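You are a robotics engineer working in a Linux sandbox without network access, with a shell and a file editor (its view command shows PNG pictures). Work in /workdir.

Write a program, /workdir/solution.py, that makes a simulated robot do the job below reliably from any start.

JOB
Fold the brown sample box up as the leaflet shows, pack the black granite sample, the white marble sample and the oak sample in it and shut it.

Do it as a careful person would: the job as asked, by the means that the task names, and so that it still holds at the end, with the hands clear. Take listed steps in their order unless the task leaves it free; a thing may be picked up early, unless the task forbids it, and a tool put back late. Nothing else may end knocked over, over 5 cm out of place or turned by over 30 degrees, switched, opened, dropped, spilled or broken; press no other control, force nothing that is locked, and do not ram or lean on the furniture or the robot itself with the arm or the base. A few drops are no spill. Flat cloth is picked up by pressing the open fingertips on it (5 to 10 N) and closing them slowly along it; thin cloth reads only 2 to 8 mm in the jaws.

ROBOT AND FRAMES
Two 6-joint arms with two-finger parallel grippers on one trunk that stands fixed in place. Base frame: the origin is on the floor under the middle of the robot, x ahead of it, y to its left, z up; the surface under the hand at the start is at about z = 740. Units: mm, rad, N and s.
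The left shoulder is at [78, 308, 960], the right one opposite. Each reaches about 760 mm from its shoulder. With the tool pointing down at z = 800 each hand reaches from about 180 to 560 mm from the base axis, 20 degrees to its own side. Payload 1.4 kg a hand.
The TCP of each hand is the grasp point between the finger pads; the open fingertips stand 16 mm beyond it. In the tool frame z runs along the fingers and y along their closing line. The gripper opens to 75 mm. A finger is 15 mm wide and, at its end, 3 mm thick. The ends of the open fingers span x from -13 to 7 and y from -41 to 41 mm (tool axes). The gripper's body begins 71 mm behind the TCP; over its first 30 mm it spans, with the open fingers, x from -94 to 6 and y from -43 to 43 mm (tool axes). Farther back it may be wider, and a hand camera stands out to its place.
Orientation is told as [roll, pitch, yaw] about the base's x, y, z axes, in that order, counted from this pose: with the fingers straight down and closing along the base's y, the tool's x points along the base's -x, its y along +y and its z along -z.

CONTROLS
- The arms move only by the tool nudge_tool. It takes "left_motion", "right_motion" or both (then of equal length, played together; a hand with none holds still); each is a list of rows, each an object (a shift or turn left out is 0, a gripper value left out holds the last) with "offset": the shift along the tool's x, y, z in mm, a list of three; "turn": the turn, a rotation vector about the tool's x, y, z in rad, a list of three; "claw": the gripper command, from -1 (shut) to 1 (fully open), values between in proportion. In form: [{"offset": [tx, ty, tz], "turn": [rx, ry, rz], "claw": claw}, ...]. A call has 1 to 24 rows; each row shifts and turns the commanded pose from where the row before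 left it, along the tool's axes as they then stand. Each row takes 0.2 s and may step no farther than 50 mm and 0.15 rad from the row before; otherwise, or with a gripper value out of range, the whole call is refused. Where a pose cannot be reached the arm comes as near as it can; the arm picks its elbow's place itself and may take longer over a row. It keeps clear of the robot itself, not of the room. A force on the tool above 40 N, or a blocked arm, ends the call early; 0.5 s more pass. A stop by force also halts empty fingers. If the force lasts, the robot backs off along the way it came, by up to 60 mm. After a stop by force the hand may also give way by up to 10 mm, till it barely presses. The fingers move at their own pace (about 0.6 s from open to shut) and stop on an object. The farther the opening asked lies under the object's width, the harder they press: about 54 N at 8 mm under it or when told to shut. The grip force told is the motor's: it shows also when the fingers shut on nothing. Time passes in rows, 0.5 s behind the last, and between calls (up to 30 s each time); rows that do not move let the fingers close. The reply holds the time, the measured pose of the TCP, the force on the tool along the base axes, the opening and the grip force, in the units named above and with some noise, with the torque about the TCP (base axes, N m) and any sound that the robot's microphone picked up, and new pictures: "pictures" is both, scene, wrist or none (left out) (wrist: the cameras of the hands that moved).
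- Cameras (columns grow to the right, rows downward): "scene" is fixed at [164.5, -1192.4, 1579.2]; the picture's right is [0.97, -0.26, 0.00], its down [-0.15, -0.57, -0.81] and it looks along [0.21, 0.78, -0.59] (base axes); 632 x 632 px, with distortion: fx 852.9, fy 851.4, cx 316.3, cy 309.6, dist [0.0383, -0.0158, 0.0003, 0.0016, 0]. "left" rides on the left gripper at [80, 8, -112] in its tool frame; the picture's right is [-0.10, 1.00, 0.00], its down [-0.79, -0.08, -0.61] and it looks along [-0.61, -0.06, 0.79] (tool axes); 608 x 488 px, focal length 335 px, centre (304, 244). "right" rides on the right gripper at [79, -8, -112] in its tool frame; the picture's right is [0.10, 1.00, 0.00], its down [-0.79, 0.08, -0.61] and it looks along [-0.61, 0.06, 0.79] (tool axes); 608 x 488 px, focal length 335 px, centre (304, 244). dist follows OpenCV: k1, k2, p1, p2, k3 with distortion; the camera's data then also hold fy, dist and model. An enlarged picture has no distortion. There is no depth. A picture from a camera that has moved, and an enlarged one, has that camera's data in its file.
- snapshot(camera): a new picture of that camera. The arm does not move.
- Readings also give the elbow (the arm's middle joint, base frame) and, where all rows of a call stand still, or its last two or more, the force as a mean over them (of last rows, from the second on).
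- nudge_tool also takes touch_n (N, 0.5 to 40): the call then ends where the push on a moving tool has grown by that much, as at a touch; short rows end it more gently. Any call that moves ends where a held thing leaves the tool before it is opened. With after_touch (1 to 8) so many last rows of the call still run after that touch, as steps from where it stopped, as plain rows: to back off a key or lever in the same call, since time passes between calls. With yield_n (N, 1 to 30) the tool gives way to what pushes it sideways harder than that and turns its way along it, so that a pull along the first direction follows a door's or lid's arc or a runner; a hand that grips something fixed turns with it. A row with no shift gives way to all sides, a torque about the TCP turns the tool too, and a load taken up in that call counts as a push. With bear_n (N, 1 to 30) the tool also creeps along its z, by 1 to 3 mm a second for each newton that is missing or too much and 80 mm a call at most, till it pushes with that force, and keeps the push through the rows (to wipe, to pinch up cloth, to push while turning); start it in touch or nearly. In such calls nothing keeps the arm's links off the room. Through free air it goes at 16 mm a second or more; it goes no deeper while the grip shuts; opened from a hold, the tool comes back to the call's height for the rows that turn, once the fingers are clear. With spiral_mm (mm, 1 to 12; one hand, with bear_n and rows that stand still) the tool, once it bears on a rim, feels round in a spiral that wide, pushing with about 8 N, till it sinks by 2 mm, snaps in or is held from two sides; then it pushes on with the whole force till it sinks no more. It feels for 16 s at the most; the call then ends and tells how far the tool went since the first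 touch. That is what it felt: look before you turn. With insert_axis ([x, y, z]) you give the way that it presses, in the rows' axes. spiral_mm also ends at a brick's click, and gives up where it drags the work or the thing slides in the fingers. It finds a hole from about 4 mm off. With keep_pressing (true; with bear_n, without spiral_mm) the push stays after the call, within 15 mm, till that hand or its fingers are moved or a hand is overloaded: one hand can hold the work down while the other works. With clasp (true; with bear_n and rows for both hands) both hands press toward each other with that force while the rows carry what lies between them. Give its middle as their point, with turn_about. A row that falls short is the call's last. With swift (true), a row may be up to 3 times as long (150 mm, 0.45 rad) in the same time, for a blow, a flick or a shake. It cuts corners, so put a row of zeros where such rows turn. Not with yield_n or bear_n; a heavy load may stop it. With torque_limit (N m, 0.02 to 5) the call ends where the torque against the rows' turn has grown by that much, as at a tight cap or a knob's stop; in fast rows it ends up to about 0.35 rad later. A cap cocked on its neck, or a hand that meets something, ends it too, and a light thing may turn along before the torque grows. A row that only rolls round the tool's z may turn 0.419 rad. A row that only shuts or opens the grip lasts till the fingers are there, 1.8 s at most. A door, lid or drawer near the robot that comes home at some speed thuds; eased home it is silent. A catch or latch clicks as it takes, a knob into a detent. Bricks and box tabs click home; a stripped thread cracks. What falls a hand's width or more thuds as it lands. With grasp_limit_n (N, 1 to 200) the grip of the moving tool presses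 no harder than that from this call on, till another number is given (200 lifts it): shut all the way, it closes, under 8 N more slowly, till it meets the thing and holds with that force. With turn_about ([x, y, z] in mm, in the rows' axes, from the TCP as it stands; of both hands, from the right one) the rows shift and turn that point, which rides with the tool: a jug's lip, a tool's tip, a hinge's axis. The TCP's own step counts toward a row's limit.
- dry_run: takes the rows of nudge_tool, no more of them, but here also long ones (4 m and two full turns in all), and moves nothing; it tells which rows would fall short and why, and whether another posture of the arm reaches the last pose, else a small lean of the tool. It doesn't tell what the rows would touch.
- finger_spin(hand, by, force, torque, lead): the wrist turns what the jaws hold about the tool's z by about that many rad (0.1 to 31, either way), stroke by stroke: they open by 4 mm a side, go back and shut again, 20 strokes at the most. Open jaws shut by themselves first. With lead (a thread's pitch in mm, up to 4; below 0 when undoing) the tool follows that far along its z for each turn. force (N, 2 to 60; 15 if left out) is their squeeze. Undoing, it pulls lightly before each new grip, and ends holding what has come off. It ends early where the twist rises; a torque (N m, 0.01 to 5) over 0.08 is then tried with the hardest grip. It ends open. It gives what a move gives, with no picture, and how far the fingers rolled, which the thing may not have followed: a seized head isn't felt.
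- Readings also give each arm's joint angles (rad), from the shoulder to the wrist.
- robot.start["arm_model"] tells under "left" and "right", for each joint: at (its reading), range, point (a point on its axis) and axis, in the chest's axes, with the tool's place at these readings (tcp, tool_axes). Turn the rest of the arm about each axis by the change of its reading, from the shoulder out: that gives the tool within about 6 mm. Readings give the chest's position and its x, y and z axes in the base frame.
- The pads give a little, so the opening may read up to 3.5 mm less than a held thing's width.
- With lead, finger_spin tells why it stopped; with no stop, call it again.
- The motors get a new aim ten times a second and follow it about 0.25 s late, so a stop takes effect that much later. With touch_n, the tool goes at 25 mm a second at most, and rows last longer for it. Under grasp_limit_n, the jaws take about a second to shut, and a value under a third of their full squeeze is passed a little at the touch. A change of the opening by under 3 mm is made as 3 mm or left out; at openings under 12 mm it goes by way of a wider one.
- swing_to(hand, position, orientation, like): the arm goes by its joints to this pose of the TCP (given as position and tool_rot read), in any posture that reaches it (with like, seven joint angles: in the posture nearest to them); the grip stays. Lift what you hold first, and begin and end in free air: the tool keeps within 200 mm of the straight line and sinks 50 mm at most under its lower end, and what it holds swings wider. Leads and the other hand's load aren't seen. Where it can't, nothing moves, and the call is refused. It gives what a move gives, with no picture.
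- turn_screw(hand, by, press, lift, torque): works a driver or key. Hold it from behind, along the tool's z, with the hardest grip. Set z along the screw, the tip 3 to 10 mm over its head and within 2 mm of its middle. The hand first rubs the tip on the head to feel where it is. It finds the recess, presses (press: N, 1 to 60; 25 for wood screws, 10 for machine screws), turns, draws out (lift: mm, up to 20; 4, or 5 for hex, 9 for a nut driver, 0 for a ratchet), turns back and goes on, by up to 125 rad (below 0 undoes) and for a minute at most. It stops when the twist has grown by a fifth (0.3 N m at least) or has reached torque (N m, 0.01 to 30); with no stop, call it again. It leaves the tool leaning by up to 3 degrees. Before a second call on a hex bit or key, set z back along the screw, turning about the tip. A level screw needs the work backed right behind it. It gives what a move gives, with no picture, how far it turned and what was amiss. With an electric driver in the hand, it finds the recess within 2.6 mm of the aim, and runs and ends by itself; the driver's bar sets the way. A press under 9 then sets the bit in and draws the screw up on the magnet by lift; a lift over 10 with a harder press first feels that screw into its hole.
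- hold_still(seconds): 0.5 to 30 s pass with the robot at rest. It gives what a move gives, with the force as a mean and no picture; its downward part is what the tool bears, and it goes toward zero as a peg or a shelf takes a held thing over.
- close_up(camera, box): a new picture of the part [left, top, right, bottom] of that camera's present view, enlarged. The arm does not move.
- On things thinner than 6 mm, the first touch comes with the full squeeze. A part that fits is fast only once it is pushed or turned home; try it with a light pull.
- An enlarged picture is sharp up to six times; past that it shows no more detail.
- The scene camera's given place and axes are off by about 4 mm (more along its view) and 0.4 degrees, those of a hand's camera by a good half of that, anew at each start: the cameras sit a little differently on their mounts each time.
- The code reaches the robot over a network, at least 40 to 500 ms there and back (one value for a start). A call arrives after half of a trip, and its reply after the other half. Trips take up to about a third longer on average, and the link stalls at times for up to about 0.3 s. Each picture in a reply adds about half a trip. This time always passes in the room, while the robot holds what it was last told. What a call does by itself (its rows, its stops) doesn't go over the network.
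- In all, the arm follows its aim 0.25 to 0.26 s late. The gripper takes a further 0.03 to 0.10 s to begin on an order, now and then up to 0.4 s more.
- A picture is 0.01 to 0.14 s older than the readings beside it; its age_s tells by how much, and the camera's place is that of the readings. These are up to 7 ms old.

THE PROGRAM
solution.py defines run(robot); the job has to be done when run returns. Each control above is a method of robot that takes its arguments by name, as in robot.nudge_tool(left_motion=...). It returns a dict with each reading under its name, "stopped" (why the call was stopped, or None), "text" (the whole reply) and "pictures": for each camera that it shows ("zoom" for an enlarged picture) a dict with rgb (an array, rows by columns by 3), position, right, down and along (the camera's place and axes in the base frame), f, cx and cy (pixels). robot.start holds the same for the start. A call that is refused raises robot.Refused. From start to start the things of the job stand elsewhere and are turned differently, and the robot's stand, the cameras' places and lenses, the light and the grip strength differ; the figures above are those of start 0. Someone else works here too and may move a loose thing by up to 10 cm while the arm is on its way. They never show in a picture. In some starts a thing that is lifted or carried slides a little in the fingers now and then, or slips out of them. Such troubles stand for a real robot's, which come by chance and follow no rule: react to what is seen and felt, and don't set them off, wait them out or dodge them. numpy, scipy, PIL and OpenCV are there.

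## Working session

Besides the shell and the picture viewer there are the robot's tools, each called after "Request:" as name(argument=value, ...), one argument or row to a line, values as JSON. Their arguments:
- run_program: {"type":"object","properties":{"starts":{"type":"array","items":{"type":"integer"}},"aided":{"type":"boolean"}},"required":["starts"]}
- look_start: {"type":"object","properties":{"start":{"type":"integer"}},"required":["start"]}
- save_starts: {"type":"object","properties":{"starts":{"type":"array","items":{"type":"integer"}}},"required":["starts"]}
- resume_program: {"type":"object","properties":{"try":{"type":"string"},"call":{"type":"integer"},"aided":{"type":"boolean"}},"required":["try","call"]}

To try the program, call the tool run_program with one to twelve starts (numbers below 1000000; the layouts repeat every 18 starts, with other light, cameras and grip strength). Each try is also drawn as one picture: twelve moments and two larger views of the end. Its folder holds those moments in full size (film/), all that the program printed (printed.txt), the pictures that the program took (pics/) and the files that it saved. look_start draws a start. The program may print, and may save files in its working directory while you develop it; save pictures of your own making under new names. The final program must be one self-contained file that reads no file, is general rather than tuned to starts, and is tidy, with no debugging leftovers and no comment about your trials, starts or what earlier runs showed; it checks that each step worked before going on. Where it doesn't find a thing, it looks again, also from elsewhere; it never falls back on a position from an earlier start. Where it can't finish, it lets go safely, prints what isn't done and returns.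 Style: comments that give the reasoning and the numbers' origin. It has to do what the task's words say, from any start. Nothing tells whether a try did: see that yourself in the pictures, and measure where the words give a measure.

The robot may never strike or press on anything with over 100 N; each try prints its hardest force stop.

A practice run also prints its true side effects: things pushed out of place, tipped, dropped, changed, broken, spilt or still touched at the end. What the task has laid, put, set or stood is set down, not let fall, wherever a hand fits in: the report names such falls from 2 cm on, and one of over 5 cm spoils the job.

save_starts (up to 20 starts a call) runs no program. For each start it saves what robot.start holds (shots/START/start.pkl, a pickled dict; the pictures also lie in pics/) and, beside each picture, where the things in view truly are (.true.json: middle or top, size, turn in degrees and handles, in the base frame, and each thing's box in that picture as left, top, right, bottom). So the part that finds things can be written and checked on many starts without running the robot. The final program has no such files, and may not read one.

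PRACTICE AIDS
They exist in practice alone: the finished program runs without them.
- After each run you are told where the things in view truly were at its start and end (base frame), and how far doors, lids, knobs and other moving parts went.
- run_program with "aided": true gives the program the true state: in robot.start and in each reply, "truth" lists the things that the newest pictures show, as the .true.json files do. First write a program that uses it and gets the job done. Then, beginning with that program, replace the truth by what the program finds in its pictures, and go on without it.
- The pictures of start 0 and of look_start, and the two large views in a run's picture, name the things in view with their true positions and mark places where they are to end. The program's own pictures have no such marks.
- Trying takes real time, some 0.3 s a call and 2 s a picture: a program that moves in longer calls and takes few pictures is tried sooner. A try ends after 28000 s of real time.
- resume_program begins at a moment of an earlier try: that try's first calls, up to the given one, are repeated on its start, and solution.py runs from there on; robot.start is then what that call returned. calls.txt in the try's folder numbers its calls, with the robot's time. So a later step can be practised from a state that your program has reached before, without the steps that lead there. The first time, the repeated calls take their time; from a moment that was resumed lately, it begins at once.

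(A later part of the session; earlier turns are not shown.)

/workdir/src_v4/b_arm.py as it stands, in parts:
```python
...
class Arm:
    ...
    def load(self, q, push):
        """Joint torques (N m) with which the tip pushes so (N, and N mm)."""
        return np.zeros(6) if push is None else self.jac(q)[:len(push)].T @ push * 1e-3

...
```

```bash
cd /workdir && cat src/m_moves.py
```

```text
# ---------------------------------------------------------------- choosing how to stand
def rots(axis, deg):
    return Rotation.from_rotvec(np.radians(deg)[..., None] * axis).as_matrix()


def finger_edges(sides):
    """Points along the four edges of the fingers from the tips up (measured in close-ups): sides (1, -1) is the shut pair."""
    d = np.arange(0, 50.0, 0.5)
    thick = np.interp(d, [0, 26, 65], [3, 6.3, 20])
    return np.vstack([np.c_[x + 0 * d, s * thick, -d] for x in (6.5, -6.2 - 0.87 * d) for s in sides])


def lowest(R):
    """How far the middle of the fingertips stands over their lowest corner."""
    return 6.4 * np.abs(R[..., 2, 0]) + 3 * np.abs(R[..., 2, 1])


def against(box, name, u, v, R, sides=(1, -1)):
    """Where the shut fingertips are when they lie behind (u, v) of a panel and touch its outer face or its edge."""
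    panel = PANELS[name]
    o, Rp = box.frames[name]
    P = finger_edges(sides) @ R.T @ Rp + [u, v, 0]
    behind = (P[:, 0] <= panel.length) & (P[:, 1] >= panel.lo[1]) & (P[:, 1] <= panel.hi[1])
    return box.on(name, u, v, -CARD / 2 - P[behind, 2].max())


def strain(rig, h, q, room, width, blocks=(), near=(), others=()):
    """Cost of arm postures: joints near their limits, and little room to the plate, the table and the panels."""
    floor = block([0, 0, TABLE - 50], [2000, 2000, 50])
    gap = np.minimum(rig.gap(h, q, width, others, blocks), rig.gap(h, q, width, (), [floor, *near], fingers=False))
    return 400 * np.maximum(0, 0.2 - room) + 2000 * np.maximum(0, 0.03 - room) + 2 * np.maximum(0, 15 - gap) + 20 * np.maximum(0, 3 - gap)


def stance(rig, path, pushes, spots, blocks, near, hands=HANDS, width=0.0, hold_width=60.0, tools=None):
    """Choose the hand that works along path, its orientation, and where and how the other hand holds the card down.

    blocks are kept clear of the working fingers too, near only of the rest of that hand.
    """
    rng, best = rig.rng, None
    for h in hands:
        arm, mate = rig.arms[h], rig.arms[other(h)]
        if tools is None:
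            way, tilt = rng.uniform(0, 2 * math.pi, 500), rng.uniform(0, 30, 500)
            R = rots(np.c_[np.cos(way), np.sin(way), 0 * way], tilt) @ rots(EZ, rng.uniform(0, 360, 500)) @ DOWN
            # The slanted edge of the fingers overhangs by 41 degrees, so it must not be what pushes.
            cost = 0.7 * tilt + 150 * np.maximum(0, -(R[:, :, 0] @ A(pushes).T).min(1) - 0.25)
        else:
            R, cost = tools
        q, room = arm.ik(A(path), R[:, None] if R.ndim == 3 else R)
        keep = np.argsort(cost + 400 * np.maximum(0, 0.2 - room.min(1)))[:60]
        R, q, cost = R[keep], q[keep], cost[keep] + strain(rig, h, q[keep], room[keep], width, blocks, near).max(1)
        p, bonus = spots(rng, 1500)
        tilt = rng.uniform(-35, 35, len(p))
        Rh = rots(EZ, rng.uniform(0, 360, len(p))) @ rots(EY, tilt) @ DOWN
        p = p + lowest(Rh)[:, None] * EZ
        qh, room = mate.ik(p, Rh)
        hold = 0.4 * np.abs(tilt) + bonus
        keep = np.argsort(np.maximum(0, 0.15 - room), kind="stable")[:300]
        p, Rh, qh = p[keep], Rh[keep], qh[keep]
        extra = strain(rig, mate.name, qh, room[keep], hold_width, [*blocks, *near])
        hold, keep = hold[keep] + extra, np.argsort(np.maximum(extra, 15), kind="stable")[:150]
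        for i in np.argsort(cost)[:14]:
            gap = rig.gap(mate.name, qh[keep], hold_width, [(qk, width) for qk in q[i]], fixed=False)
            total = cost[i] + hold[keep] + 0.5 * np.maximum(0, 40 - gap) + 20 * np.maximum(0, 10 - gap)
            k = keep[total.argmin()]
            if best is None or total.min() < best[0]:
                best = total.min(), h, R[i], (p[k], Rh[k]), (cost[i], hold[k], gap[total.argmin()])
    print("stance", best[1], round(best[0]), A(best[4]))
    return best[1:4]


def patch(box, name, u0, u1, v0, v1):
    """Places on a flat panel for the holding hand; the nearer its middle the better."""
    def spots(rng, n):
        t = rng.uniform(-1, 1, (n, 2))
        o, R = box.frames[name]
        uv = A([u0 + u1, v0 + v1]) / 2 + t * [u1 - u0, v1 - v0] / 2
        return o + uv @ R[:, :2].T + CARD / 2 * EZ, 4 * dot(t, t)
    return spots


# ---------------------------------------------------------------- moves
def rest_pose(rig, h):
    arm = rig.arms[h]
    return arm.ik(A([270, 380 * arm.side, 900.0]), Rz(20 * arm.side) @ DOWN)[0]


def withdraw(rig, h, height=75):
    """Straight up, till the fingertips are over the walls; at the end of the arm's reach the tool tips outward."""
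    arm = rig.arms[h]
    p, R = arm.true(arm.aim)
    if p[2] < TABLE + height - 5:
        rig.play({h: rig.line(h, [(p + 4 * EZ, R)], step=4) + rig.line(h, [above(arm, p, R, TABLE + height - p[2])], step=15)[1:]}, rest=0)


def above(arm, p, R, lift):
    Rs = rots(unit(cross(p - arm.base, EZ)), np.arange(0, 40, 2.0)) @ R
    room = arm.ik(p + lift * EZ, Rs)[1]
    return p + lift * EZ, Rs[np.argmax(room >= min(0.04, room.max()))]


def reach(rig, goals, blocks):
    """Bring the hands to goals {hand: (tip, R, claw)}, in an order in which they pass each other."""
    qs = {h: rig.arms[h].ik(*above(rig.arms[h], p, R, 0))[0] for h, (p, R, claw) in goals.items()}
    for h in goals:
        mate = rig.arms[other(h)]
        if rig.gap(h, qs[h], 75, fixed=False) < 15:
            withdraw(rig, mate.name)
            rig.travel(mate.name, rest_pose(rig, mate.name), blocks=blocks, rest=0)
        withdraw(rig, h)
        if not rig.arms[h].synced:
            rig.anchor(h)
        rig.travel(h, qs[h], goals[h][2], blocks, rest=1)
        if np.linalg.norm(rig.error(h)) > 5:
            e = rig.error(h)
            rig.anchor(h)
            rig.play({h: [(qs[h], goals[h][2], None)]})
            print("ANCHOR", h, e, rig.error(h))


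def touch(rig, h, p, R, claw=None):
    """Set the fingertips down on what lies at p. A push given before they are down would swing the soft wrist aside."""
    rig.play({h: rig.line(h, [(p + 6 * EZ, R)], step=15, claw=claw) + [(rig.arms[h].ik(p + k * EZ, R)[0], rig.arms[h].claw if claw is None else claw, None)
                                                             for k in (3, 0, -2, -4)]})
    return rig.arms[h].true()


def hold_down(rig, h, p, R, force=16):
    arm = rig.arms[h]
    q = arm.ik(*touch(rig, h, p, R))[0]
    rig.play({h: [(q, arm.claw, -f * force * EZ) for f in (0.4, 0.7, 1)]}, rest=0)


def leaning(e, lean, tilt, flip):
    """Jaws closing along e; the tool's top leans toward e by lean, and about e by tilt."""
    return rv(cross(EZ, e) * math.radians(lean)) @ rv(e * math.radians(tilt)) @ np.c_[cross(e * flip, -EZ), e * flip, -EZ]


def clear_of(rig, h, q, blocks):
    mate = rig.arms[other(h)]
    if rig.gap(h, q, 75, fixed=False).min() < 25:
        withdraw(rig, mate.name)
        rig.travel(mate.name, rest_pose(rig, mate.name), blocks=blocks, rest=0)


def stroke(rig, box, name, top, dwell=2.0, hands=HANDS):
    panel = PANELS[name]
    o, Rp = box.folded({name: 0}).frames[name]
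    e = unit(Rp[:, 0] * [1, 1, 0])
    L, rest = panel.length + (name == 'top') * PANELS['inner'].length, box.angles[name]
    flat = rest < 9
    edge = L * cosd(rest) + 1.5 * sind(rest)
    inside = 14 if flat else min(68 - edge, 35)
    wide = min(inside + edge + (9 if flat else 14), 75)
    lean0 = 4 if flat else 2

    def pose(v, lean, tilt, flip):
        R = leaning(e, lean, tilt, flip)
        return o + v * Rp[:, 1] - inside * e + flip * R[:, 1] * wide / 2 + (1.5 + 6.4 * abs(R[2, 0])) * EZ, R
    best = None
    for h in hands:
        options = [(v, tilt, flip, end) for v in (-15, 0, 15) for tilt in range(-25, 26, 5) for flip in (1, -1) for end in (-44, -39, -34)]
        poses = [[pose(v, lean, tilt, flip) for lean in (lean0, end)] for v, tilt, flip, end in options]
        q, room = rig.arms[h].ik(A([[p for p, R in o] for o in poses]), A([[R for p, R in o] for o in poses]))
        cost = strain(rig, h, q, room, wide, box.blocks(without=[name])).max(1)
        cost += A([0.1 * abs(v) + 0.9 * abs(tilt) + 2 * (44 + end) for v, tilt, flip, end in options])
        if best is None or cost.min() < best[0]:
            best = cost.min(), h, options[cost.argmin()], q[cost.argmin()]
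    _, h, (v, tilt, flip, end), q = best
    arm = rig.arms[h]

    def state():
        p, R = arm.true()
        return 'w%.0f g%.0f u%.0f l%.0f a%s|' % (arm.width, arm.grip, (p - flip * R[:, 1] * arm.width / 2 - o) @ e, math.degrees(math.asin(flip * R[2, 1])), [v for k, v in short(rig).items() if k == name or k == 'inner' or k[:3] == name[:3] and 'side' in name])

    def row(lean, width, claw, press, share=1.0, pull=0.0):
        R = rv(cross(EZ, e) * math.radians(lean)) @ R0
        half = flip * R[:, 1] * width / 2
        return arm.ik(a + half, R)[0], claw_of(claw), np.r_[-press * EZ - pull * e, cross(half, share * press * EZ)]
    p, R = pose(v, lean0, tilt, flip)
    clear_of(rig, h, q, box.blocks())
    if np.linalg.norm(arm.true(arm.aim)[0] - p) > 70 or np.linalg.norm(logr(arm.true(arm.aim)[1].T @ R)) > 0.3:
        reach(rig, {h: (p + 60 * EZ, R, claw_of(wide))}, box.blocks())
        rig.last = rig.call('snapshot', camera=h)
    p, R0 = touch(rig, h, p, R, claw_of(wide))
    a = p - flip * R0[:, 1] * arm.width / 2
    s = state()
    rig.play({h: [row(0, w, 0, f, 0.5 if flat else 1) for w, f in zip(np.linspace(wide, inside + edge, 4), (6, 11, 15, 15))]},
             rest=6, grasp_limit_n=12 if flat else 7)
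    s += state()
    p, R0 = arm.true()
    a, w = p - flip * R0[:, 1] * arm.width / 2, arm.width
    d, turn = max(0, w - edge), end - lean0
    al0 = math.degrees(math.atan2(L * sind(rest), w))

    def width_at(lean):
        al = al0 - lean
        return (d * cosd(al) + math.sqrt(max(0, L * L - (d * sind(al)) ** 2))) * cosd(al0) + w - d - edge
    if rest > 50:
        d = -(a - o) @ e
    last = max(5, d * cosd(end) + L * cosd(top + end) + 2 if top + end <= 90 else (d * sind(top) + 3) / sind(top + end))
    if rest > 50:
        rig.play({h: [row(lean, x, last, 17, 1, 1) for lean, x in zip(np.linspace(0, turn, 9), np.linspace(w, last, 9))]})
        s += state()
    elif w > edge - 6:
        rig.play({h: [row(lean, width_at(lean), last, 17, 1, 0 if flat else 3.5) for lean in np.linspace(0, turn, 10)]}, rest=3, **({'grasp_limit_n': 4} if name == 'top' else {}))
        s += state()
    else:
        turn = 0
    if turn and last + 7 < arm.width < L - 8 and not flat:
        rig.play({h: [row(turn, x, last, f) for x, f in zip(np.linspace(arm.width, last, 5), (3, 7, 11, 15, 15))]}, grasp_limit_n=15)
        s += state()
    if turn and arm.width < L - 8 and not flat:
        rig.call("hold_still", seconds=dwell)
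        s += state()
    rig.play({h: [row(turn, x, x, 10) for x in np.linspace(arm.width, wide, 4)[1:]] + [row(lean, wide, wide, 4) for lean in np.linspace(turn, 0, 4)[1:]]},
             rest=0, grasp_limit_n=200)
    b = tbox(rig, False)
    withdraw(rig, h, 25)
    print(name, h[0], round(best[0]), best[2], s, b.angles[name], b.pose - box.pose)


def fold_ear(rig, box, name, top, spots, restore=False):
    panel, start = PANELS[name], box.angles[name]
    states = [box.folded({name: a}) for a in np.linspace(start, top, math.ceil((top - start) / 11) + 1)]
    few = states[::max(1, len(states) // 3)] + states[-1:]
    v = -6 * np.sign(box.frames[name][1][2, 1])

    def out(b):
        return panel.length - np.interp(b.angles[name], [0, 60], [7, 17])
    h, R, (ph, Rh) = stance(rig, [box.on(name, out(box), v, -25) + 45 * EZ] + [b.on(name, out(b), v, -8) for b in few],
                            [b.frames[name][1][:, 2] for b in few], spots, box.blocks([name, panel.parent]), box.blocks() + states[-1].blocks())
    arm = rig.arms[h]
    first = against(box, name, out(box), v, R) - 12 * unit(box.frames[name][1][:, 2] * [1, 1, 0])
    reach(rig, {other(h): (ph + 60 * EZ, Rh, claw_of(60)), h: (first + 50 * EZ, R, -1)}, box.blocks())
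    hold_down(rig, other(h), ph, Rh, 10)
    track = rig.line(h, [(first, R)], step=15)
    rig.play({h: track + [(arm.ik(against(b, name, out(b), v, R), R)[0], -1, 0.6 * b.frames[name][1][:, 2]) for b in states]}, rest=12)
    print(" swept", name, short(rig), rig.error(h))
    back = [box.folded({name: a}) for a in np.linspace(top, 0.58 * (top - 12) - 20, 5)]
    rig.play({h: [(arm.ik(against(b, name, out(b), v, R), R)[0], -1, None) for b in back]}, rest=0)
    withdraw(rig, h)
    if restore:
        side = panel.parent
        v = 0.7 * (box.frames[name][0] - box.frames[side][0]) @ box.frames[side][1][:, 1]
        out, home = (against(box.folded({side: a}), side, 36, v, R) for a in (50, 96))
        rig.play({h: rig.line(h, [(out + 45 * EZ, R), (out, R)], step=20) + [(arm.ik(out + t * (home - out), R)[0], -1, None) for t in (.3, .6, .8, 1, 1, 1, .7, .4)]}, rest=0)
        withdraw(rig, h)
    withdraw(rig, other(h))


# y and z of the leading fingertip, opening, outward lean
ROLL_PATH = A([(188, 5, 0, 38, 0, 0), (170, 7, 0, 38, -1, 0), (164, 25, 0, 38, -.5, 1), (154, 45, 0, 38, -.7, 1), (136, 65, 40, 30, -1, .7), (111, 79, 60, 20, -1, 0),
               (84, 83, 60, 10, -1, 0), (62, 78, 60, 0, -1, -.5), (50, 65, 55, 0, 0, -1.5), (47, 49, 50, 0, 0, -2), (50, 36, 46, 0, 1, -2.5), (58, 26, 36, 0, 2, -2)], float)


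PALM = A([-88, 0, -87.0])


def roll_front(rig, box):
    Y = box.R[:, 1]

    def pose(y, z, width, lean, fy, fz, tilt, flip):
        R = rv(cross(EZ, Y) * math.radians(lean)) @ leaning(Y, 0, tilt, flip)
        return box.at(0, y, z) + flip * R[:, 1] * width / 2 + 48 * cross(Y * flip, -EZ), R
    options = [(tilt, flip) for tilt in range(-20, 21, 5) for flip in (1, -1)]
    table = [[pose(*k, *o) for k in ROLL_PATH[::2]] + [pose(72, 20, 12, 0, 0, 0, 28 * o[1], o[1])] for o in options]
    ps, Rs = A([[p for p, R in row] for row in table]), A([[R for p, R in row] for row in table])
    h, R, (ph, Rh) = stance(rig, ps, None, patch(box, "base", -110, -20, -20, 20),
                            [], box.blocks(["inner"]), width=55, tools=(Rs, A([0.5 * abs(t) for t, f in options])))
    tilt, flip = option = options[np.abs(Rs - R).sum((1, 2, 3)).argmin()]
    arm = rig.arms[h]
    first, R = pose(*ROLL_PATH[0], *option)
    reach(rig, {other(h): (ph + 60 * EZ, Rh, claw_of(60)), h: (first + 55 * EZ, R, -1)}, box.blocks())
    hold_down(rig, other(h), ph, Rh)
    rig.go(h, first + 2 * EZ, R, step=15)

    def lead():
        p, R = arm.true()
        return (p - flip * R[:, 1] * arm.width / 2 - box.o) @ box.R

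    def tell(tag):
        snap(rig, box.at(0, 80, 30), 70)
        print(tag, [truth(rig).get(k, {}).get('now') for k in ('front wall', 'wall top', 'inner wall', 'left side', 'left front ear')], arm.width, arm.grip, lead(), arm.force[2])
    ks = np.vstack([np.linspace(a, b, 4)[1:] for a, b in zip(ROLL_PATH[:-1], ROLL_PATH[1:])])
    rig.play({h: [(arm.ik(*pose(*k, *option))[0], claw_of(k[2]), box.R @ [0, *k[4:]]) for k in ks]}, rest=0)
    for f in (8, 11, 14, 16):
        z = lead()[2] - 6
        if z < 24:
            break
        y = np.interp(z, [25, 45], [58, 48])
        rig.play({h: [(arm.ik(*pose(y, z, 40, 0, 0, 0, *option))[0], claw_of(40), f * (-EZ + max(0, 45 - z) / 60 * Y))]}, rest=3)
        tell(f)
    rig.play({h: [(arm.ik(*pose(68, z, 16, 0, 0, 0, t, flip))[0], claw_of(16), None) for z, t in [*np.linspace((lead()[2], tilt), (24, 28 * flip), 6), (19, 28 * flip), (15, 28 * flip)]]})
    tell('tilt')
    p, R = pose(73, lead()[2], 10, 0, 0, 0, 28 * flip, flip)
    def press(f, w, g, rest, tag):
        F = -f * (EZ + 0.1 * Y)
        push = np.r_[F, cross(R @ PALM, F)] if f else None
        rig.play({h: [(arm.ik(p + F * k / 12 + (0 if f else 2 * k) * EZ, R)[0], claw_of(w), push) for k in (0.9, 1)]}, rest=rest, grasp_limit_n=g)
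        tell((tag, f, w, g))
    for k in PRESS:
        press(*k)
        if 'click' in HEARD: break
    rig.play({h: [(arm.aim, claw_of(34), arm.push)] * 3 + [(arm.aim, claw_of(34), None)]}, grasp_limit_n=200)
    withdraw(rig, h)
    withdraw(rig, other(h))
    tell('end')


def choose(rig, options, poses, cost, width, blocks=(), near=(), hands=HANDS):
    """The hand and the option whose poses strain the arm least."""
    table = [poses(*option) for option in options]
    p, R = A([[p for p, R in row] for row in table]), A([[R for p, R in row] for row in table])
    own, best = A([cost(*option) for option in options]), None
    for h in hands:
        q, room = rig.arms[h].ik(p, R)
        total = own + strain(rig, h, q, room, width, blocks, near).max(1)
        if best is None or total.min() < best[0]:
            best = total.min(), h, options[total.argmin()], q[total.argmin()]
    return best
```

```bash
cd /workdir && cat src/n_site.py; cat dev/lib.py; cat dev/smoke.py; cat dev/e_pry.py
```

```text
# ---------------------------------------------------------------- where to work
CELL, CORNER, CELLS = 10.0, A([-200.0, -900.0]), (110, 160)
GRID = np.stack([*np.meshgrid(*(CORNER[i] + CELL * np.arange(CELLS[i]) for i in (0, 1)), indexing="ij"), np.full(CELLS, TABLE)], -1)


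def depth_map(inside):
    """How far each cell of the table's plane lies inside a region (below 0: outside)."""
    a, b = (cv2.distanceTransform(m.astype(np.uint8), cv2.DIST_L2, 5) for m in (inside, ~inside))
    return CELL * (a - b - 0.5 * np.sign(a - b))


def look_up(field, P):
    return map_coordinates(field, np.moveaxis((P[..., :2] - CORNER) / CELL, -1, 0), order=1, mode="nearest")


def placed(poses, P):
    """Points of a box at the origin, for each of a stack of box poses."""
    return np.einsum("bij,...j->b...i", rots(EZ, poses[:, 2]), P) + (poses * [1, 1, 0]).reshape(-1, *[1] * (P.ndim - 1), 3)


def footprint(box):
    return np.vstack([np.linspace(box.on(name, *a), box.on(name, *b), 2 + int(np.linalg.norm(b - a) / 30))[1:]
                      for name, panel in PANELS.items() for a, b in zip(panel.outline, np.roll(panel.outline, 1, 0))])


def stroke_job(name):
    o, Rp = Box([0, 0, 0]).frames[name]
    e = Rp[:, 0]
    options = [(v, tilt, flip) for v in (-15, 15) for tilt in (-10, 0, 10) for flip in (1, -1)]
    table = [[(o + v * Rp[:, 1] - 20 * e + flip * R[:, 1] * w / 2 + 2 * EZ, R)
              for R, w in ((leaning(e, 4, tilt, flip), 75), (leaning(e, -42, tilt, flip), 50))] for v, tilt, flip in options]
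    return HANDS, table, A([0.9 * abs(tilt) for v, tilt, flip in options]), A([o - 35 * e, o + 65 * e])


def job_cost(rig, poses, job):
    hands, table, own, feet = job
    p = placed(poses, A([[p for p, R in row] for row in table]))
    R = np.einsum("bij,okjl->bokil", rots(EZ, poses[:, 2]), A([[R for p, R in row] for row in table]))
    best = np.full(len(poses), 500.0)
    for h in hands:
        q, room = rig.arms[h].ik(p, R)
        cost = own + 400 * np.maximum(0, 0.2 - room).max(-1)
        fair = np.nonzero(cost < np.minimum(70, cost.min(1, keepdims=True) + 15))
        np.minimum.at(best, fair[0], own[fair[1]] + strain(rig, h, q[fair], room[fair], 70).max(-1))
    feet = placed(poses, feet)
    return best + 3 * np.maximum(0, 10 - look_up(rig.firm, feet).min(1)) + 3 * np.maximum(0, 20 - look_up(rig.clear, feet).min(1))


def site(rig, box, jobs, later=(), turn=True):
    """The pose of the box, not far from its present one, from which the jobs (and if cheaply, the later ones) are best done."""
    steps = np.arange(-240, 241, 20.0), np.arange(-90, 91, 7.5) if turn else [0]
    d = np.stack(np.meshgrid(steps[0][3:-3], steps[0] * 1.5, steps[1], indexing="ij"), -1).reshape(-1, 3)
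    effort = np.linalg.norm(d * [1, 1, 3], axis=1)
    cost, poses = 0.03 * effort + 8 * (effort > 0), box.pose + d
    edge = footprint(Box([0, 0, 0], box.angles))
    now = look_up(rig.clear, placed(box.pose[None], edge)).min()
    for t in (1, 0.75, 0.5, 0.25):
        way = placed(box.pose + t * (poses - box.pose), edge)
        cost = cost + 3 * np.maximum(0, 50 - look_up(rig.firm, way.mean(1)))
        cost = cost + 2 * np.maximum(0, (20 if t == 1 else min(now, 8)) - look_up(rig.clear, way).min(1))
        poses, cost = poses[cost < cost.min() + 60], cost[cost < cost.min() + 60]
    for weight, limit, job in [(1, 500, job) for job in jobs] + [(0.25, 20, job) for job in later]:
        cost = cost + weight * np.minimum(job_cost(rig, poses, job), limit)
        keep = np.argsort(cost)[:600]
        poses, cost = poses[keep], cost[keep]
    print("site", box.pose, poses[0], round(cost[0]), [round(job_cost(rig, poses[:1], j)[0]) for j in [*jobs, *later]])
    return poses[0]


def carry(rig, box, goal):
    """Take the box by a wall that stands and slide it to the goal."""
    n = math.ceil(np.linalg.norm((goal - box.pose) * [1, 1, 4]) / 16)
    if n == 0:
        return
    walls = [name for name in ("far side", "near side", "front") if box.angles[name] > 65]

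    def pose(t, wall, v, tilt, flip):
        b = Box(box.pose + t * (goal - box.pose), box.angles, box.table)
        o, Rp = b.frames[wall]
        return b.on(wall, 20, v, 3.5 * (wall == "front")), leaning(unit(Rp[:, 2] * [1, 1, 0]), box.angles[wall] - 90, tilt, flip)
    options = [(wall, v, tilt, flip) for wall in walls for v in (-30, 30) for tilt in (-20, 0, 20) for flip in (1, -1) if tilt * flip <= 0]
    cost, h, option, q = choose(rig, options, lambda *o: [pose(t, *o) for t in (0, 0.5, 1)],
                                lambda wall, v, tilt, flip: 0.3 * abs(tilt), 45)
    arm = rig.arms[h]
    p, R = pose(0, *option)
    clear_of(rig, h, q, box.blocks())
    reach(rig, {h: (p + 45 * EZ, R, claw_of(40))}, box.blocks())
    rig.play({h: rig.line(h, [(p, R)], step=15)}, rest=0)
    rig.play({h: [(arm.aim, -1, None)]}, rest=8, grasp_limit_n=10)
    rig.play({h: [(arm.ik(*pose(t, *option))[0], -1, None) for t in np.linspace(0, 1, n + 1)[1:]]})
    w = arm.width
    rig.play({h: [(arm.aim, claw_of(30), None)]}, grasp_limit_n=200)
    withdraw(rig, h)
    print("carry", h, round(cost), option, w, tbox(rig).pose - goal)


def upright_job(hands, points, tilts=(0, -20)):
    """A job for jaws that close along the box's y at these points."""
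    options = [(tilt * flip, flip) for tilt in tilts for flip in (1, -1)]
    return (hands, [[(A(p) + TABLE * EZ, leaning(EY, lean, *o)) for *p, lean in points] for o in options],
            A([0.5 * abs(tilt) for tilt, flip in options]), A([[0, 0, TABLE]]))


PLACES = [(38, 24), (-38, 24), (0, -41)]


def pack(rig, box, centre, yaw, place):
    def poses(across, tilt, flip, end):
        R = leaning(Rz(yaw + 90 * across) @ EY, 0, tilt, flip)
        R1 = Rz(box.pose[2] + 180 * end - yaw) @ R
        return [(centre - 3 * EZ, R), (centre + 70 * EZ, R), (box.at(*place, 85), R1), (box.at(*place, 10), R1)]
    options = [(across, tilt * flip, flip, end) for across in (0, 1) for tilt in range(-40, 11, 10) for flip in (1, -1) for end in (0, 1)]
    cost, h, option, q = choose(rig, options, poses, lambda across, tilt, flip, end: 25 * across + 0.5 * abs(tilt), 60, near=box.blocks())
    arm = rig.arms[h]
    take, high, over, put = poses(*option)
    clear_of(rig, h, q, box.blocks())
    reach(rig, {h: (*high, 1)}, box.blocks())
    rig.play({h: rig.line(h, [take], step=15)})
    rig.play({h: [(arm.aim, -1, None)]}, rest=3)
    w = arm.width
    rig.play({h: rig.line(h, [high], step=20)}, rest=0)
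    rig.travel(h, q[2], blocks=box.blocks())
    rig.play({h: rig.line(h, [(put[0] - 3 * EZ, put[1])], step=12)})
    rig.play({h: [(arm.aim, claw_of(w + 10), None)]})
    withdraw(rig, h)
    print("pack", h, round(cost), option, w)


def behind_lid(b, lean, tilt, flip, back=22):
    """Shut fingers on the lid's outer face, or hooked under its edge while it overhangs more than they lean."""
    Y = b.R[:, 1]
    R = leaning(-Y, np.interp(b.angles["back"] + b.angles["lid"], [50, 110], [38, lean]), tilt, flip)
    corner = b.on("lid", PANELS["lid"].length, 0, -CARD / 2)
    hooked = corner + min(22, (corner[2] - b.table - 6) / -R[2, 2]) * R[:, 2] + 6 * unit(-Y + (Y @ R[:, 2]) * R[:, 2])
    flat = b.on("lid", PANELS["lid"].length - back, 0, -CARD / 2 - 2)
    return (flat if back > 22 or (hooked - flat) @ b.frames["lid"][1][:, 2] > 0 else hooked), R


def raise_lid(rig, box):
    Y = box.R[:, 1]
    grips = [box.folded({"back": back, "flap": flap}) for back, flap in ((0, 62), (0, 95), (25, 70), (55, 50))]
    ups = [box.folded({"back": a, "lid": np.interp(a, [10, 90], [0, 20])}) for a in np.linspace(8, 90, 14)]

    def grip(b, tilt, flip):
        return b.on("flap", 14), leaning(Y, b.angles["back"] + b.angles["lid"] + b.angles["flap"] - 90, tilt, flip)
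    options = [(tilt, flip) for tilt in (-20, -10, 0, 10, 20) for flip in (1, -1)]
    table = [[grip(b, tilt, flip) for b in grips] + [behind_lid(b, 20, -tilt, -flip) for b in ups[::13]] for tilt, flip in options]
    ps, Rs = A([[p for p, R in row] for row in table]), A([[R for p, R in row] for row in table])
    h, R, (ph, Rh) = stance(rig, ps, None, patch(box, "base", 0, 40, -30, 30), [], box.blocks(["flap"]), width=40,
                            tools=(Rs, A([0.5 * abs(t) for t, f in options])))
    tilt, flip = options[np.abs(Rs - R).sum((1, 2, 3)).argmin()]
    arm = rig.arms[h]
    p, R = grip(grips[0], tilt, flip)
    wide = p - 22 * Y + 4 * EZ
    reach(rig, {other(h): (ph + 60 * EZ, Rh, claw_of(60)), h: (wide + 50 * EZ, R, claw_of(50))}, box.blocks())
    hold_down(rig, other(h), ph, Rh, 10)
    rig.play({h: rig.line(h, [(wide, R)], step=15)}, rest=0)
    rig.play({h: rig.line(h, [(p, R)], step=3, claw=-1)}, rest=4, grasp_limit_n=10)
    rig.play({h: rig.line(h, [grip(grips[1], tilt, flip)], step=15)}, rest=8)
    snap(rig, box.at(0, -150, 60), 150); print(short(rig), arm.width)
    rig.play({h: rig.line(h, [grip(b, tilt, flip) for b in grips[2:]], step=15)}, rest=8)
    snap(rig, box.at(0, -150, 60), 150); print(short(rig), arm.width)
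    rig.play({h: rig.line(h, [grip(box.folded({"back": 20, "flap": 50}), tilt, flip)], step=25)}, rest=0)
    rig.play({h: [(arm.aim, claw_of(45), None)]}, grasp_limit_n=200)
    p, R = arm.true(arm.aim)
    p1, R1 = behind_lid(ups[0], 20, -tilt, -flip)
    rig.play({h: rig.line(h, [(p - 40 * R[:, 2], R)], step=20) + rig.line(h, [(p1 - 70 * Y + 50 * EZ, R1), (p1 - 40 * Y, R1)], step=25, claw=-1)
              + [(arm.ik(*behind_lid(b, 20, -tilt, -flip))[0], -1, None) for b in ups]}, rest=15)
    snap(rig, box.at(0, -150, 60), 150); print(short(rig))
    rig.play({h: [(arm.ik(*behind_lid(b, 20, -tilt, -flip))[0], -1, None) for b in ups[-2:3:-2]]}, rest=0)
    p, R = arm.true(arm.aim)
    rig.go(h, p - 45 * Y + 10 * EZ, R, step=25, rest=0)
    withdraw(rig, other(h))


def shut_lid(rig, box):
    Y, lid = box.R[:, 1], max(box.angles["lid"], 15)
    states = ([box.folded({"back": a, "lid": b}) for a, b in np.linspace((box.angles["back"] - 8, box.angles["lid"]), (92, lid), 8)]
              + [box.folded({"back": 92 - 2 * (a > 50), "lid": a}) for a in np.linspace(lid, 69, 12)[1:]])

    def front(y, z, tilt, flip):
        R = leaning(Y, 17, tilt, flip)
        return box.at(0, y + 3, z + lowest(R)), R
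    options = [(tilt, flip) for tilt in (-20, -10, 0, 10, 20) for flip in (1, -1)]
    cost, h, option, q = choose(rig, options, lambda *o: [behind_lid(b, 20, *o) for b in states[::6]] + [behind_lid(states[-1], 20, *o, 105)],
                                lambda tilt, flip: 0.3 * abs(tilt), 0, hands=["right"])
    cost2, g, option2, q2 = choose(rig, options, lambda *o: [front(y, z, *o) for y, z in ((125, 100), (68, 50))], lambda tilt, flip: 0.3 * abs(tilt), 0, hands=["left"])
    arm, mate = rig.arms[h], rig.arms[g]
    p, R = behind_lid(states[0], 20, *option)
    reach(rig, {g: (*front(130, 85, *option2), -1), h: (p - 40 * Y + 20 * EZ, R, -1)}, box.blocks())
    print("shut", round(cost), option, round(cost2), option2)

    def tell(tag):
        snap(rig, box.at(0, 0, 50), 110)
        T = truth(rig)
        print(tag, [T.get(k, {}).get('now') for k in ('back wall', 'lid', 'lid flap')], (arm.tip() - box.o) @ box.R, (mate.tip() - box.o) @ box.R, (true_box(rig) or [0])[0])
    rig.play({h: rig.line(h, [(p, R)], step=15) + [(arm.ik(*behind_lid(b, 20, *option))[0], -1, None) for b in states]}, rest=0)
    rig.play({h: rig.line(h, [behind_lid(states[-1], 20, *option, 105)], step=10), g: rig.line(g, [front(108, 57, *option2)], step=10)})
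    tell('held')
    q = arm.ik(*arm.true())[0]
    rig.play({g: [(mate.ik(*front(y, 57, *option2))[0], -1, -Y * np.interp(y, [76, 95], [1.5, 0])) for y in np.linspace(105, 76, 10)],
              h: [(q, -1, t * (1.2 * Y - 3 * EZ)) for t in np.linspace(0, 1, 10) ** 2]})
    tell('in')
    for depth in (69, 66, 63):
        q, f = arm.ik(*behind_lid(box.folded({"back": 90, "lid": 82}), 20, *option, 105))[0], 1.5
        for k in range(5):
            rig.play({g: [(mate.ik(*front(depth, 56, *option2))[0], -1, -f * Y)], h: [(q, -1, 2 * Y - 7 * EZ)]}, rest=2)
            tell(round(f, 1))
            e = rig.error(g) @ Y
            if e < 1.5:
                break
            f += 0.2 * e
        rig.play({g: [(mate.ik(*front(depth, 49, *option2))[0], -1, -f * Y - EZ)], h: [(q, -1, 2 * Y - 9 * EZ)]}, rest=2)
        tell('down')
        rig.play({g: [(mate.ik(*front(y, z, *option2))[0], -1, -t * f * Y) for y, z, t in ((72, 54, 0.6), (76, 58, 0.2), (88, 60, 0))]}, rest=3)
        tell('off')
        if arm.tip()[2] < box.table + 60:
            break
    rig.go(g, *front(130, 85, *option2), step=20)
    p, R = behind_lid(box.folded({"back": 90, "lid": 90}), 20, *option)
    rig.play({h: rig.line(h, [(arm.tip() + 15 * EZ, R), (p + 30 * EZ, R), (p - 2 * EZ, R)], step=12)}, rest=0)
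    rig.play({h: [(arm.aim, -1, Y - 3 * EZ)]}, rest=10)
    tell('press')
    withdraw(rig, h, 170)
    tell('free')
    rig.call("hold_still", seconds=10)
    tell('later')
import glob
exec(''.join(open(f).read() for f in sorted(glob.glob('/workdir/src/[a-x]_*.py'))))
class FakeRobot:
    def __init__(s,n): s.start=pickle.load(open(f'/workdir/shots/{n}/start.pkl','rb'))
# kinematic smoke test of solution.py: perfect tracking, nothing moves
import sys,os,pickle
src=open('/workdir/solution.py').read()
os.makedirs('/tmp/smoke',exist_ok=True); os.chdir('/tmp/smoke')
exec(compile(src,'/workdir/solution.py','exec'))
class FR:
    class Refused(Exception): pass
    def __init__(s,n): s.start=pickle.load(open(f'/workdir/shots/{n}/start.pkl','rb'))
def call(self,name,**kw):
    self.calls+=1
    for a in self.arms.values():
        a.q=a.aim.copy(); a.width=(a.claw+1)*37.5
    p=self.robot.start['pictures']
    return dict(stopped=None,text='',pictures=dict(p,zoom=p['scene']))
Rig.call=call
def tbox(rig,pic=True): return rig.box
def true_box(rig): return rig.box.pose,rig.box.pose[2],0
def fake(rig,pose=None,**kw): rig.box=Box(rig.box.pose if pose is None else pose,rig.box.angles|{k.replace('_',' '):v for k,v in kw.items()},rig.box.table)
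_carry=carry
def carry(rig,box,goal): _carry(rig,box,goal); fake(rig,goal)
run(FR(int(sys.argv[1]) if len(sys.argv)>1 else 16))
import time
def pry(rig, box, name, h='right', flip=1, tilt=0, inside=14, wide=62, lean0=4):
    panel = PANELS[name]
    o, Rp = box.folded({name: 0}).frames[name]
    e = unit(Rp[:, 0] * [1, 1, 0]); L = panel.length
    arm = rig.arms[h]
    R = leaning(e, lean0, tilt, flip)
    p = o - inside * e + flip * R[:, 1] * wide / 2 + (1.5 + 6.4 * abs(R[2, 0])) * EZ
    def state(tag, pic=True):
        if pic:
            r = rig.call('close_up', camera=h, box=[150, 110, 450, 270]); IMS.append(r['pictures']['zoom']['rgb']); rig.last = r
        p, R = arm.true()
        a, b = p - flip * R[:, 1] * arm.width / 2 - o, p + flip * R[:, 1] * arm.width / 2 - o
        t = truth(rig).get(TRUE_NAME[name], {})
        print(tag, 'w%.1f g%.0f A%.1f,%.1f B%.1f,%.1f' % (arm.width, arm.grip, a @ e, a[2] + 1.5, b @ e, b[2] + 1.5), t.get('now'), round((A(t.get('centre', o)) - o) @ e), round(arm.force[2]))
    def row(lean, width, claw, press, share=1.0, pull=0.0):
        R = rv(cross(EZ, e) * math.radians(lean)) @ R0
        half = flip * R[:, 1] * width / 2
        return arm.ik(a + half, R)[0], claw_of(claw), np.r_[-press * EZ - pull * e, cross(half, share * press * EZ)]
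    reach(rig, {h: (p + 60 * EZ, R, claw_of(wide))}, box.blocks())
    p, R0 = touch(rig, h, p, R, claw_of(wide))
    a = p - flip * R0[:, 1] * arm.width / 2
    state('touch')
    rig.play({h: [row(0, w, 0, f, 0.5) for w, f in zip(np.linspace(wide, inside + L, 4), (6, 11, 15, 15))]}, rest=0, grasp_limit_n=12)
    state('c0', False); state('c1')
    rig.call('hold_still', seconds=2); state('c2')
    p, R0 = arm.true()
    a, w = p - flip * R0[:, 1] * arm.width / 2, arm.width
    for lean in (0, -4, -8, -14, -22):
        rig.play({h: [row(lean, w, 5, 17)]}); state(lean)
    rig.play({h: [row(-10, wide, wide, 4)]}, grasp_limit_n=200)
    withdraw(rig, h)
def run(robot):
    rig,kw=load(robot,'060_start16/e')
    dev_ground(rig)
    try:
        b=rig.box
        carry(rig,b,site(rig,b,[stroke_job(n) for n in ('far wing','near wing','flap')]))
        pry(rig,tbox(rig),'far wing')
        pry(rig,tbox(rig),'near wing',flip=-1)
    finally:
        ims=[cv2.resize(i,(480,256),interpolation=cv2.INTER_AREA) for i in IMS]
        cv2.imwrite('n.png',np.vstack([np.hstack(ims[i:i+4]) for i in range(0,16,4)])[...,::-1])
```

```bash
cd /workdir && ls runs | tail -8 && ls runs/061_start16 runs/061_start16/pics | head -70 && python3 -c "
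import cv2,numpy as np,pickle
ims=[]
for n in (0,5,14):
    s=pickle.load(open(f'shots/{n}/start.pkl','rb'))['pictures']
    ims.append(np.hstack([cv2.resize(s[k]['rgb'],(int(420*s[k]['rgb'].shape[1]/s[k]['rgb'].shape[0]),420),interpolation=cv2.INTER_AREA) for k in ('scene','left','right')]))
cv2.imwrite('dev/a.png',np.vstack(ims)[...,::-1])
"
```

```text
058_start16
059_start16
060_start16
061_start16
062_start16
063_start14
063_start16
063_start17
runs/061_start16:
calls.txt
f.pkl
film
film.png
n.png
pics
printed.txt
solution.py

runs/061_start16/pics:
310_zoom.json
310_zoom.png
319_zoom.json
319_zoom.png
320_zoom.json
320_zoom.png
325_right.json
325_right.png
332_zoom.json
332_zoom.png
338_zoom.json
338_zoom.png
345_zoom.json
345_zoom.png
351_zoom.json
351_zoom.png
357_zoom.json
357_zoom.png
363_right.json
363_right.png
369_zoom.json
369_zoom.png
375_zoom.json
375_zoom.png
382_zoom.json
382_zoom.png
386_right.json
386_right.png
394_zoom.json
394_zoom.png
395_zoom.json
395_zoom.png
404_zoom.json
404_zoom.png
405_zoom.json
405_zoom.png
414_zoom.json
414_zoom.png
416_zoom.json
416_zoom.png
421_zoom.json
421_zoom.png
425_zoom.json
425_zoom.png
426_zoom.json
426_zoom.png
436_zoom.json
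436_zoom.png
445_zoom.json
445_zoom.png
454_zoom.json
454_zoom.png
460_zoom.json
460_zoom.png
462_zoom.json
462_zoom.png
464_zoom.json
464_zoom.png
466_zoom.json
```

View /workdir/dev/a.png

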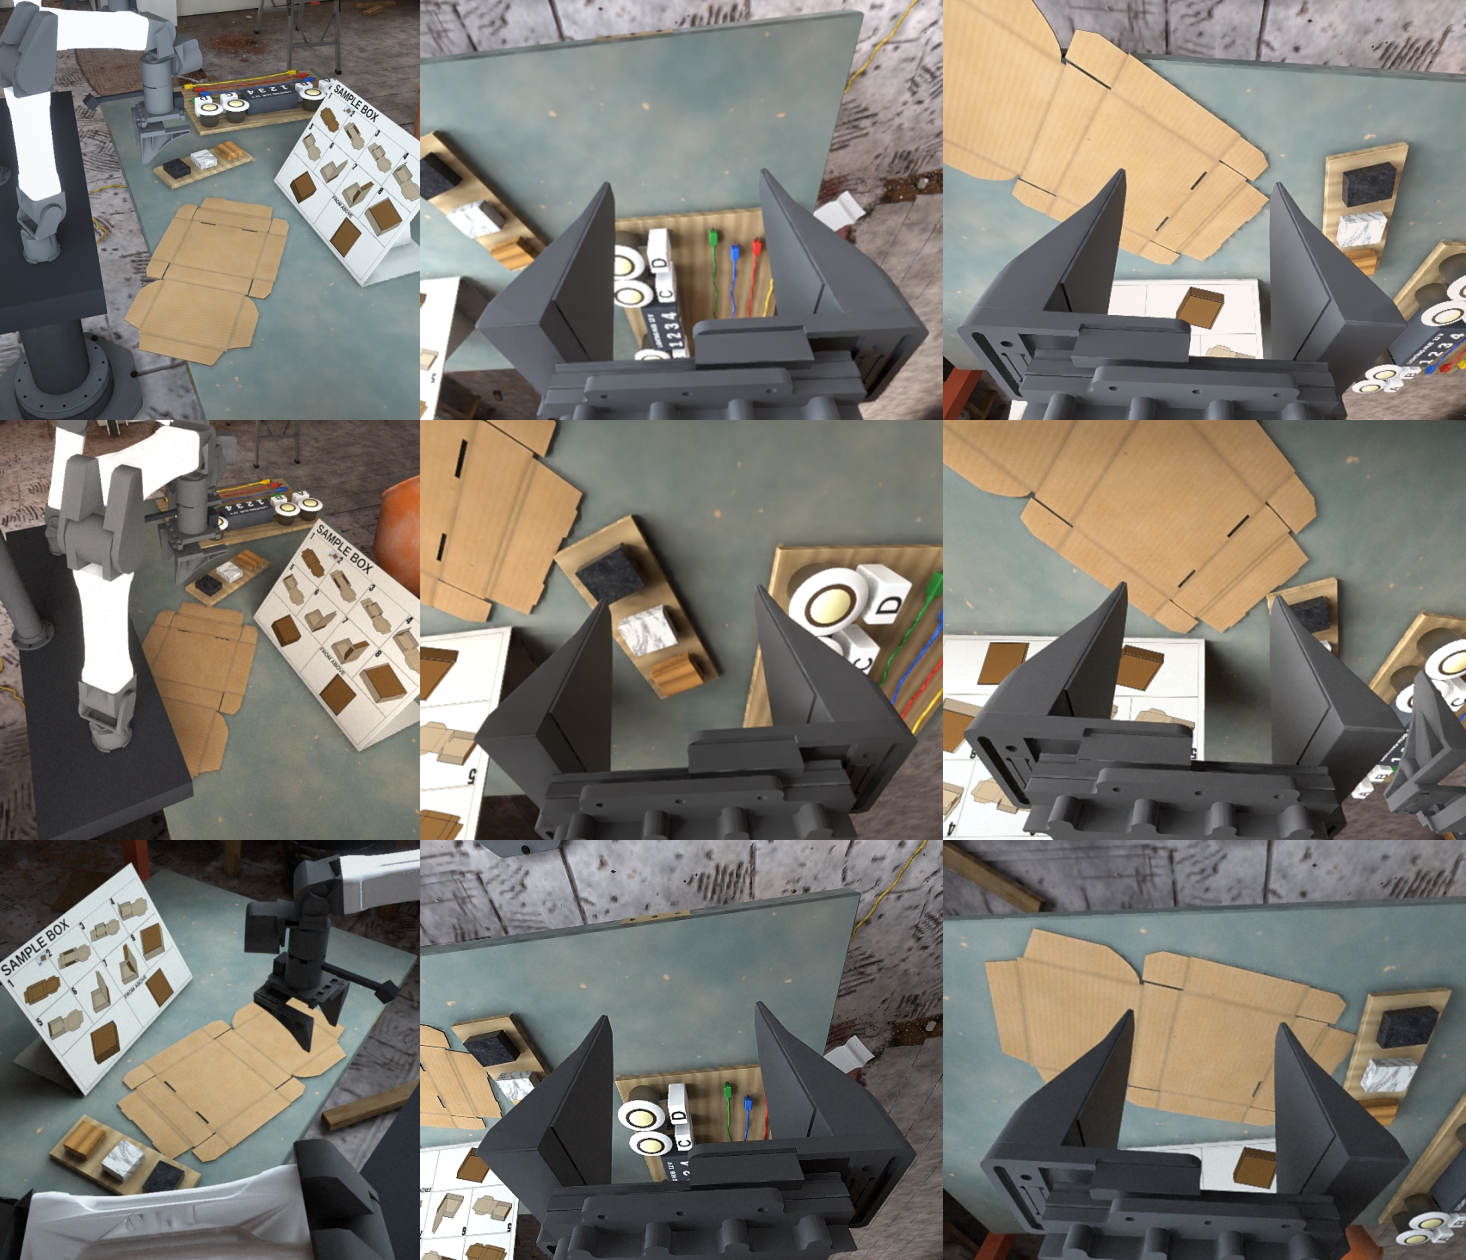

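```bash
cd /workdir && ls runs/0[45]*/pics/*_{left,right}.png 2>/dev/null | wc -l; python3 -c "
import cv2,numpy as np,glob
f=['runs/061_start16/pics/325_right.png','runs/061_start16/pics/386_right.png','runs/061_start16/pics/394_zoom.png','runs/061_start16/pics/445_zoom.png']+sorted(glob.glob('runs/045*/pics/*_right.png')+glob.glob('runs/045*/pics/*_left.png'))[:2]
print(f)
ims=[cv2.imread(x) for x in f]
print([i.shape for i in ims])
ims=[cv2.resize(i,(540,int(540*i.shape[0]/i.shape[1])),interpolation=cv2.INTER_AREA) for i in ims]
ims=[np.pad(i,((0,540-i.shape[0]),(0,0),(0,0))) for i in ims]
while len(ims)<6: ims.append(ims[0]*0)
cv2.imwrite('dev/a.png',np.vstack([np.hstack(ims[:3]),np.hstack(ims[3:])]))
"; cat runs/061_start16/pics/394_zoom.json; cat shots/16/pics/*scene.true.json | head -c 2500
```

```text
10
['runs/061_start16/pics/325_right.png', 'runs/061_start16/pics/386_right.png', 'runs/061_start16/pics/394_zoom.png', 'runs/061_start16/pics/445_zoom.png', 'runs/045_start16/pics/169_right.png', 'runs/045_start16/pics/183_left.png']
[(488, 608, 3), (488, 608, 3), (632, 632, 3), (632, 632, 3), (488, 608, 3), (488, 608, 3)]
{"position": [287.7, -693.1, 1478.9], "right": [0.9815, -0.1917, 0.0], "down": [-0.1309, -0.6702, -0.7305], "along": [0.1401, 0.717, -0.6829], "f": 1225.5, "cx": 331.7, "cy": 252.3, "age_s": 0.028}{"time_s": 0.0, "things": [{"name": "brown sample box", "centre": [401.0, -45.0, 741.0], "size": [183.0, 163.0, 3.0], "yaw": -164.0, "tilt": 0, "foot_top_z": [740.0, 743.0], "box": [234, 313, 394, 430]}, {"name": "black granite sample", "centre": [381.0, 309.0, 762.0], "size": [60.0, 50.0, 20.0], "yaw": -100.0, "tilt": 0, "foot_top_z": [752.0, 772.0], "box": [252, 206, 280, 234]}, {"name": "brown sample box inside", "top": [402.0, -46.0, 743.0], "size":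 [156.0, 126.0], "yaw": -164.0}, {"name": "white marble sample", "centre": [464.0, 290.0, 762.0], "size": [60.0, 50.0, 20.0], "yaw": -107.0, "tilt": 0, "foot_top_z": [752.0, 772.0], "box": [297, 207, 327, 236]}, {"name": "oak sample", "centre": [547.0, 270.0, 762.0], "size": [60.0, 50.0, 20.0], "yaw": -101.0, "tilt": 0, "foot_top_z": [752.0, 772.0], "box": [344, 209, 373, 236]}, {"name": "sample board", "centre": [464.0, 290.0, 746.0], "size": [100.0, 260.0, 12.0], "yaw": -103.0, "tilt": 0, "foot_top_z": [740.0, 752.0], "box": [239, 209, 383, 249]}, {"name": "brown sample box right front ear", "centre": [261.0, 27.0, 741.0], "handles": [[259.0, 50.0, 741.0]], "moves": "turns", "axis": [0.96, 0.27, 0.0], "pivot": [269.0, -1.0, 741.0], "now": -0.0, "shut_open": [90.0, 0.0], "box": [198, 328, 233, 362]}, {"name": "brown sample box right side", "centre": [291.0, -76.0, 741.0], "moves": "turns", "axis": [-0.27, 0.96, 0.0], "pivot": [313.0, -70.0, 741.0], "now": 0.0, "shut_open": [90.0, 0.0], "box": [205, 352, 277, 441]}, {"name": "brown sample box inner wall", "centre": [358.0, 108.0, 741.0], "handles": [[354.0, 122.0, 741.0]], "moves": "turns", "axis": [0.96, 0.27, 0.0], "pivot": [364.0, 86.0, 741.0], "now": 0.0, "shut_open": [90.0, 0.0], "box": [215, 279, 324, 328]}, {"name": "brown sample box front wall", "centre": [373.0, 57.0, 741.0], "moves": "turns", "axis": [0.96, 0.27, 0.0], "pivot": [379.0, 34.0, 741.0], "now": -0.0, "shut_open": [90.0, 0.0], "box": [223, 295, 340, 350]}, {"name": "brown sample box wall top", "centre": [365.0, 82.0, 741.0], "moves": "turns", "axis": [0.96, 0.27, 0.0], "pivot": [366.0, 79.0, 741.0], "now": -0.0, "shut_open": [90.0, 0.0], "box": [223, 294, 325, 330]}, {"name": "brown sample box left front ear", "centre": [483.0, 90.0, 741.0], "handles":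 [[467.0, 109.0, 741.0]], "moves": "turns", "axis": [0.96, 0.27, 0.0], "pivot": [491.0, 62.0, 741.0], "now": -0.0, "shut_open": [90.0, 0.0], "box": [326, 286, 365, 314]}, {"name": "brown sample box right back ear", "centre": [319.0, -177.0,
```

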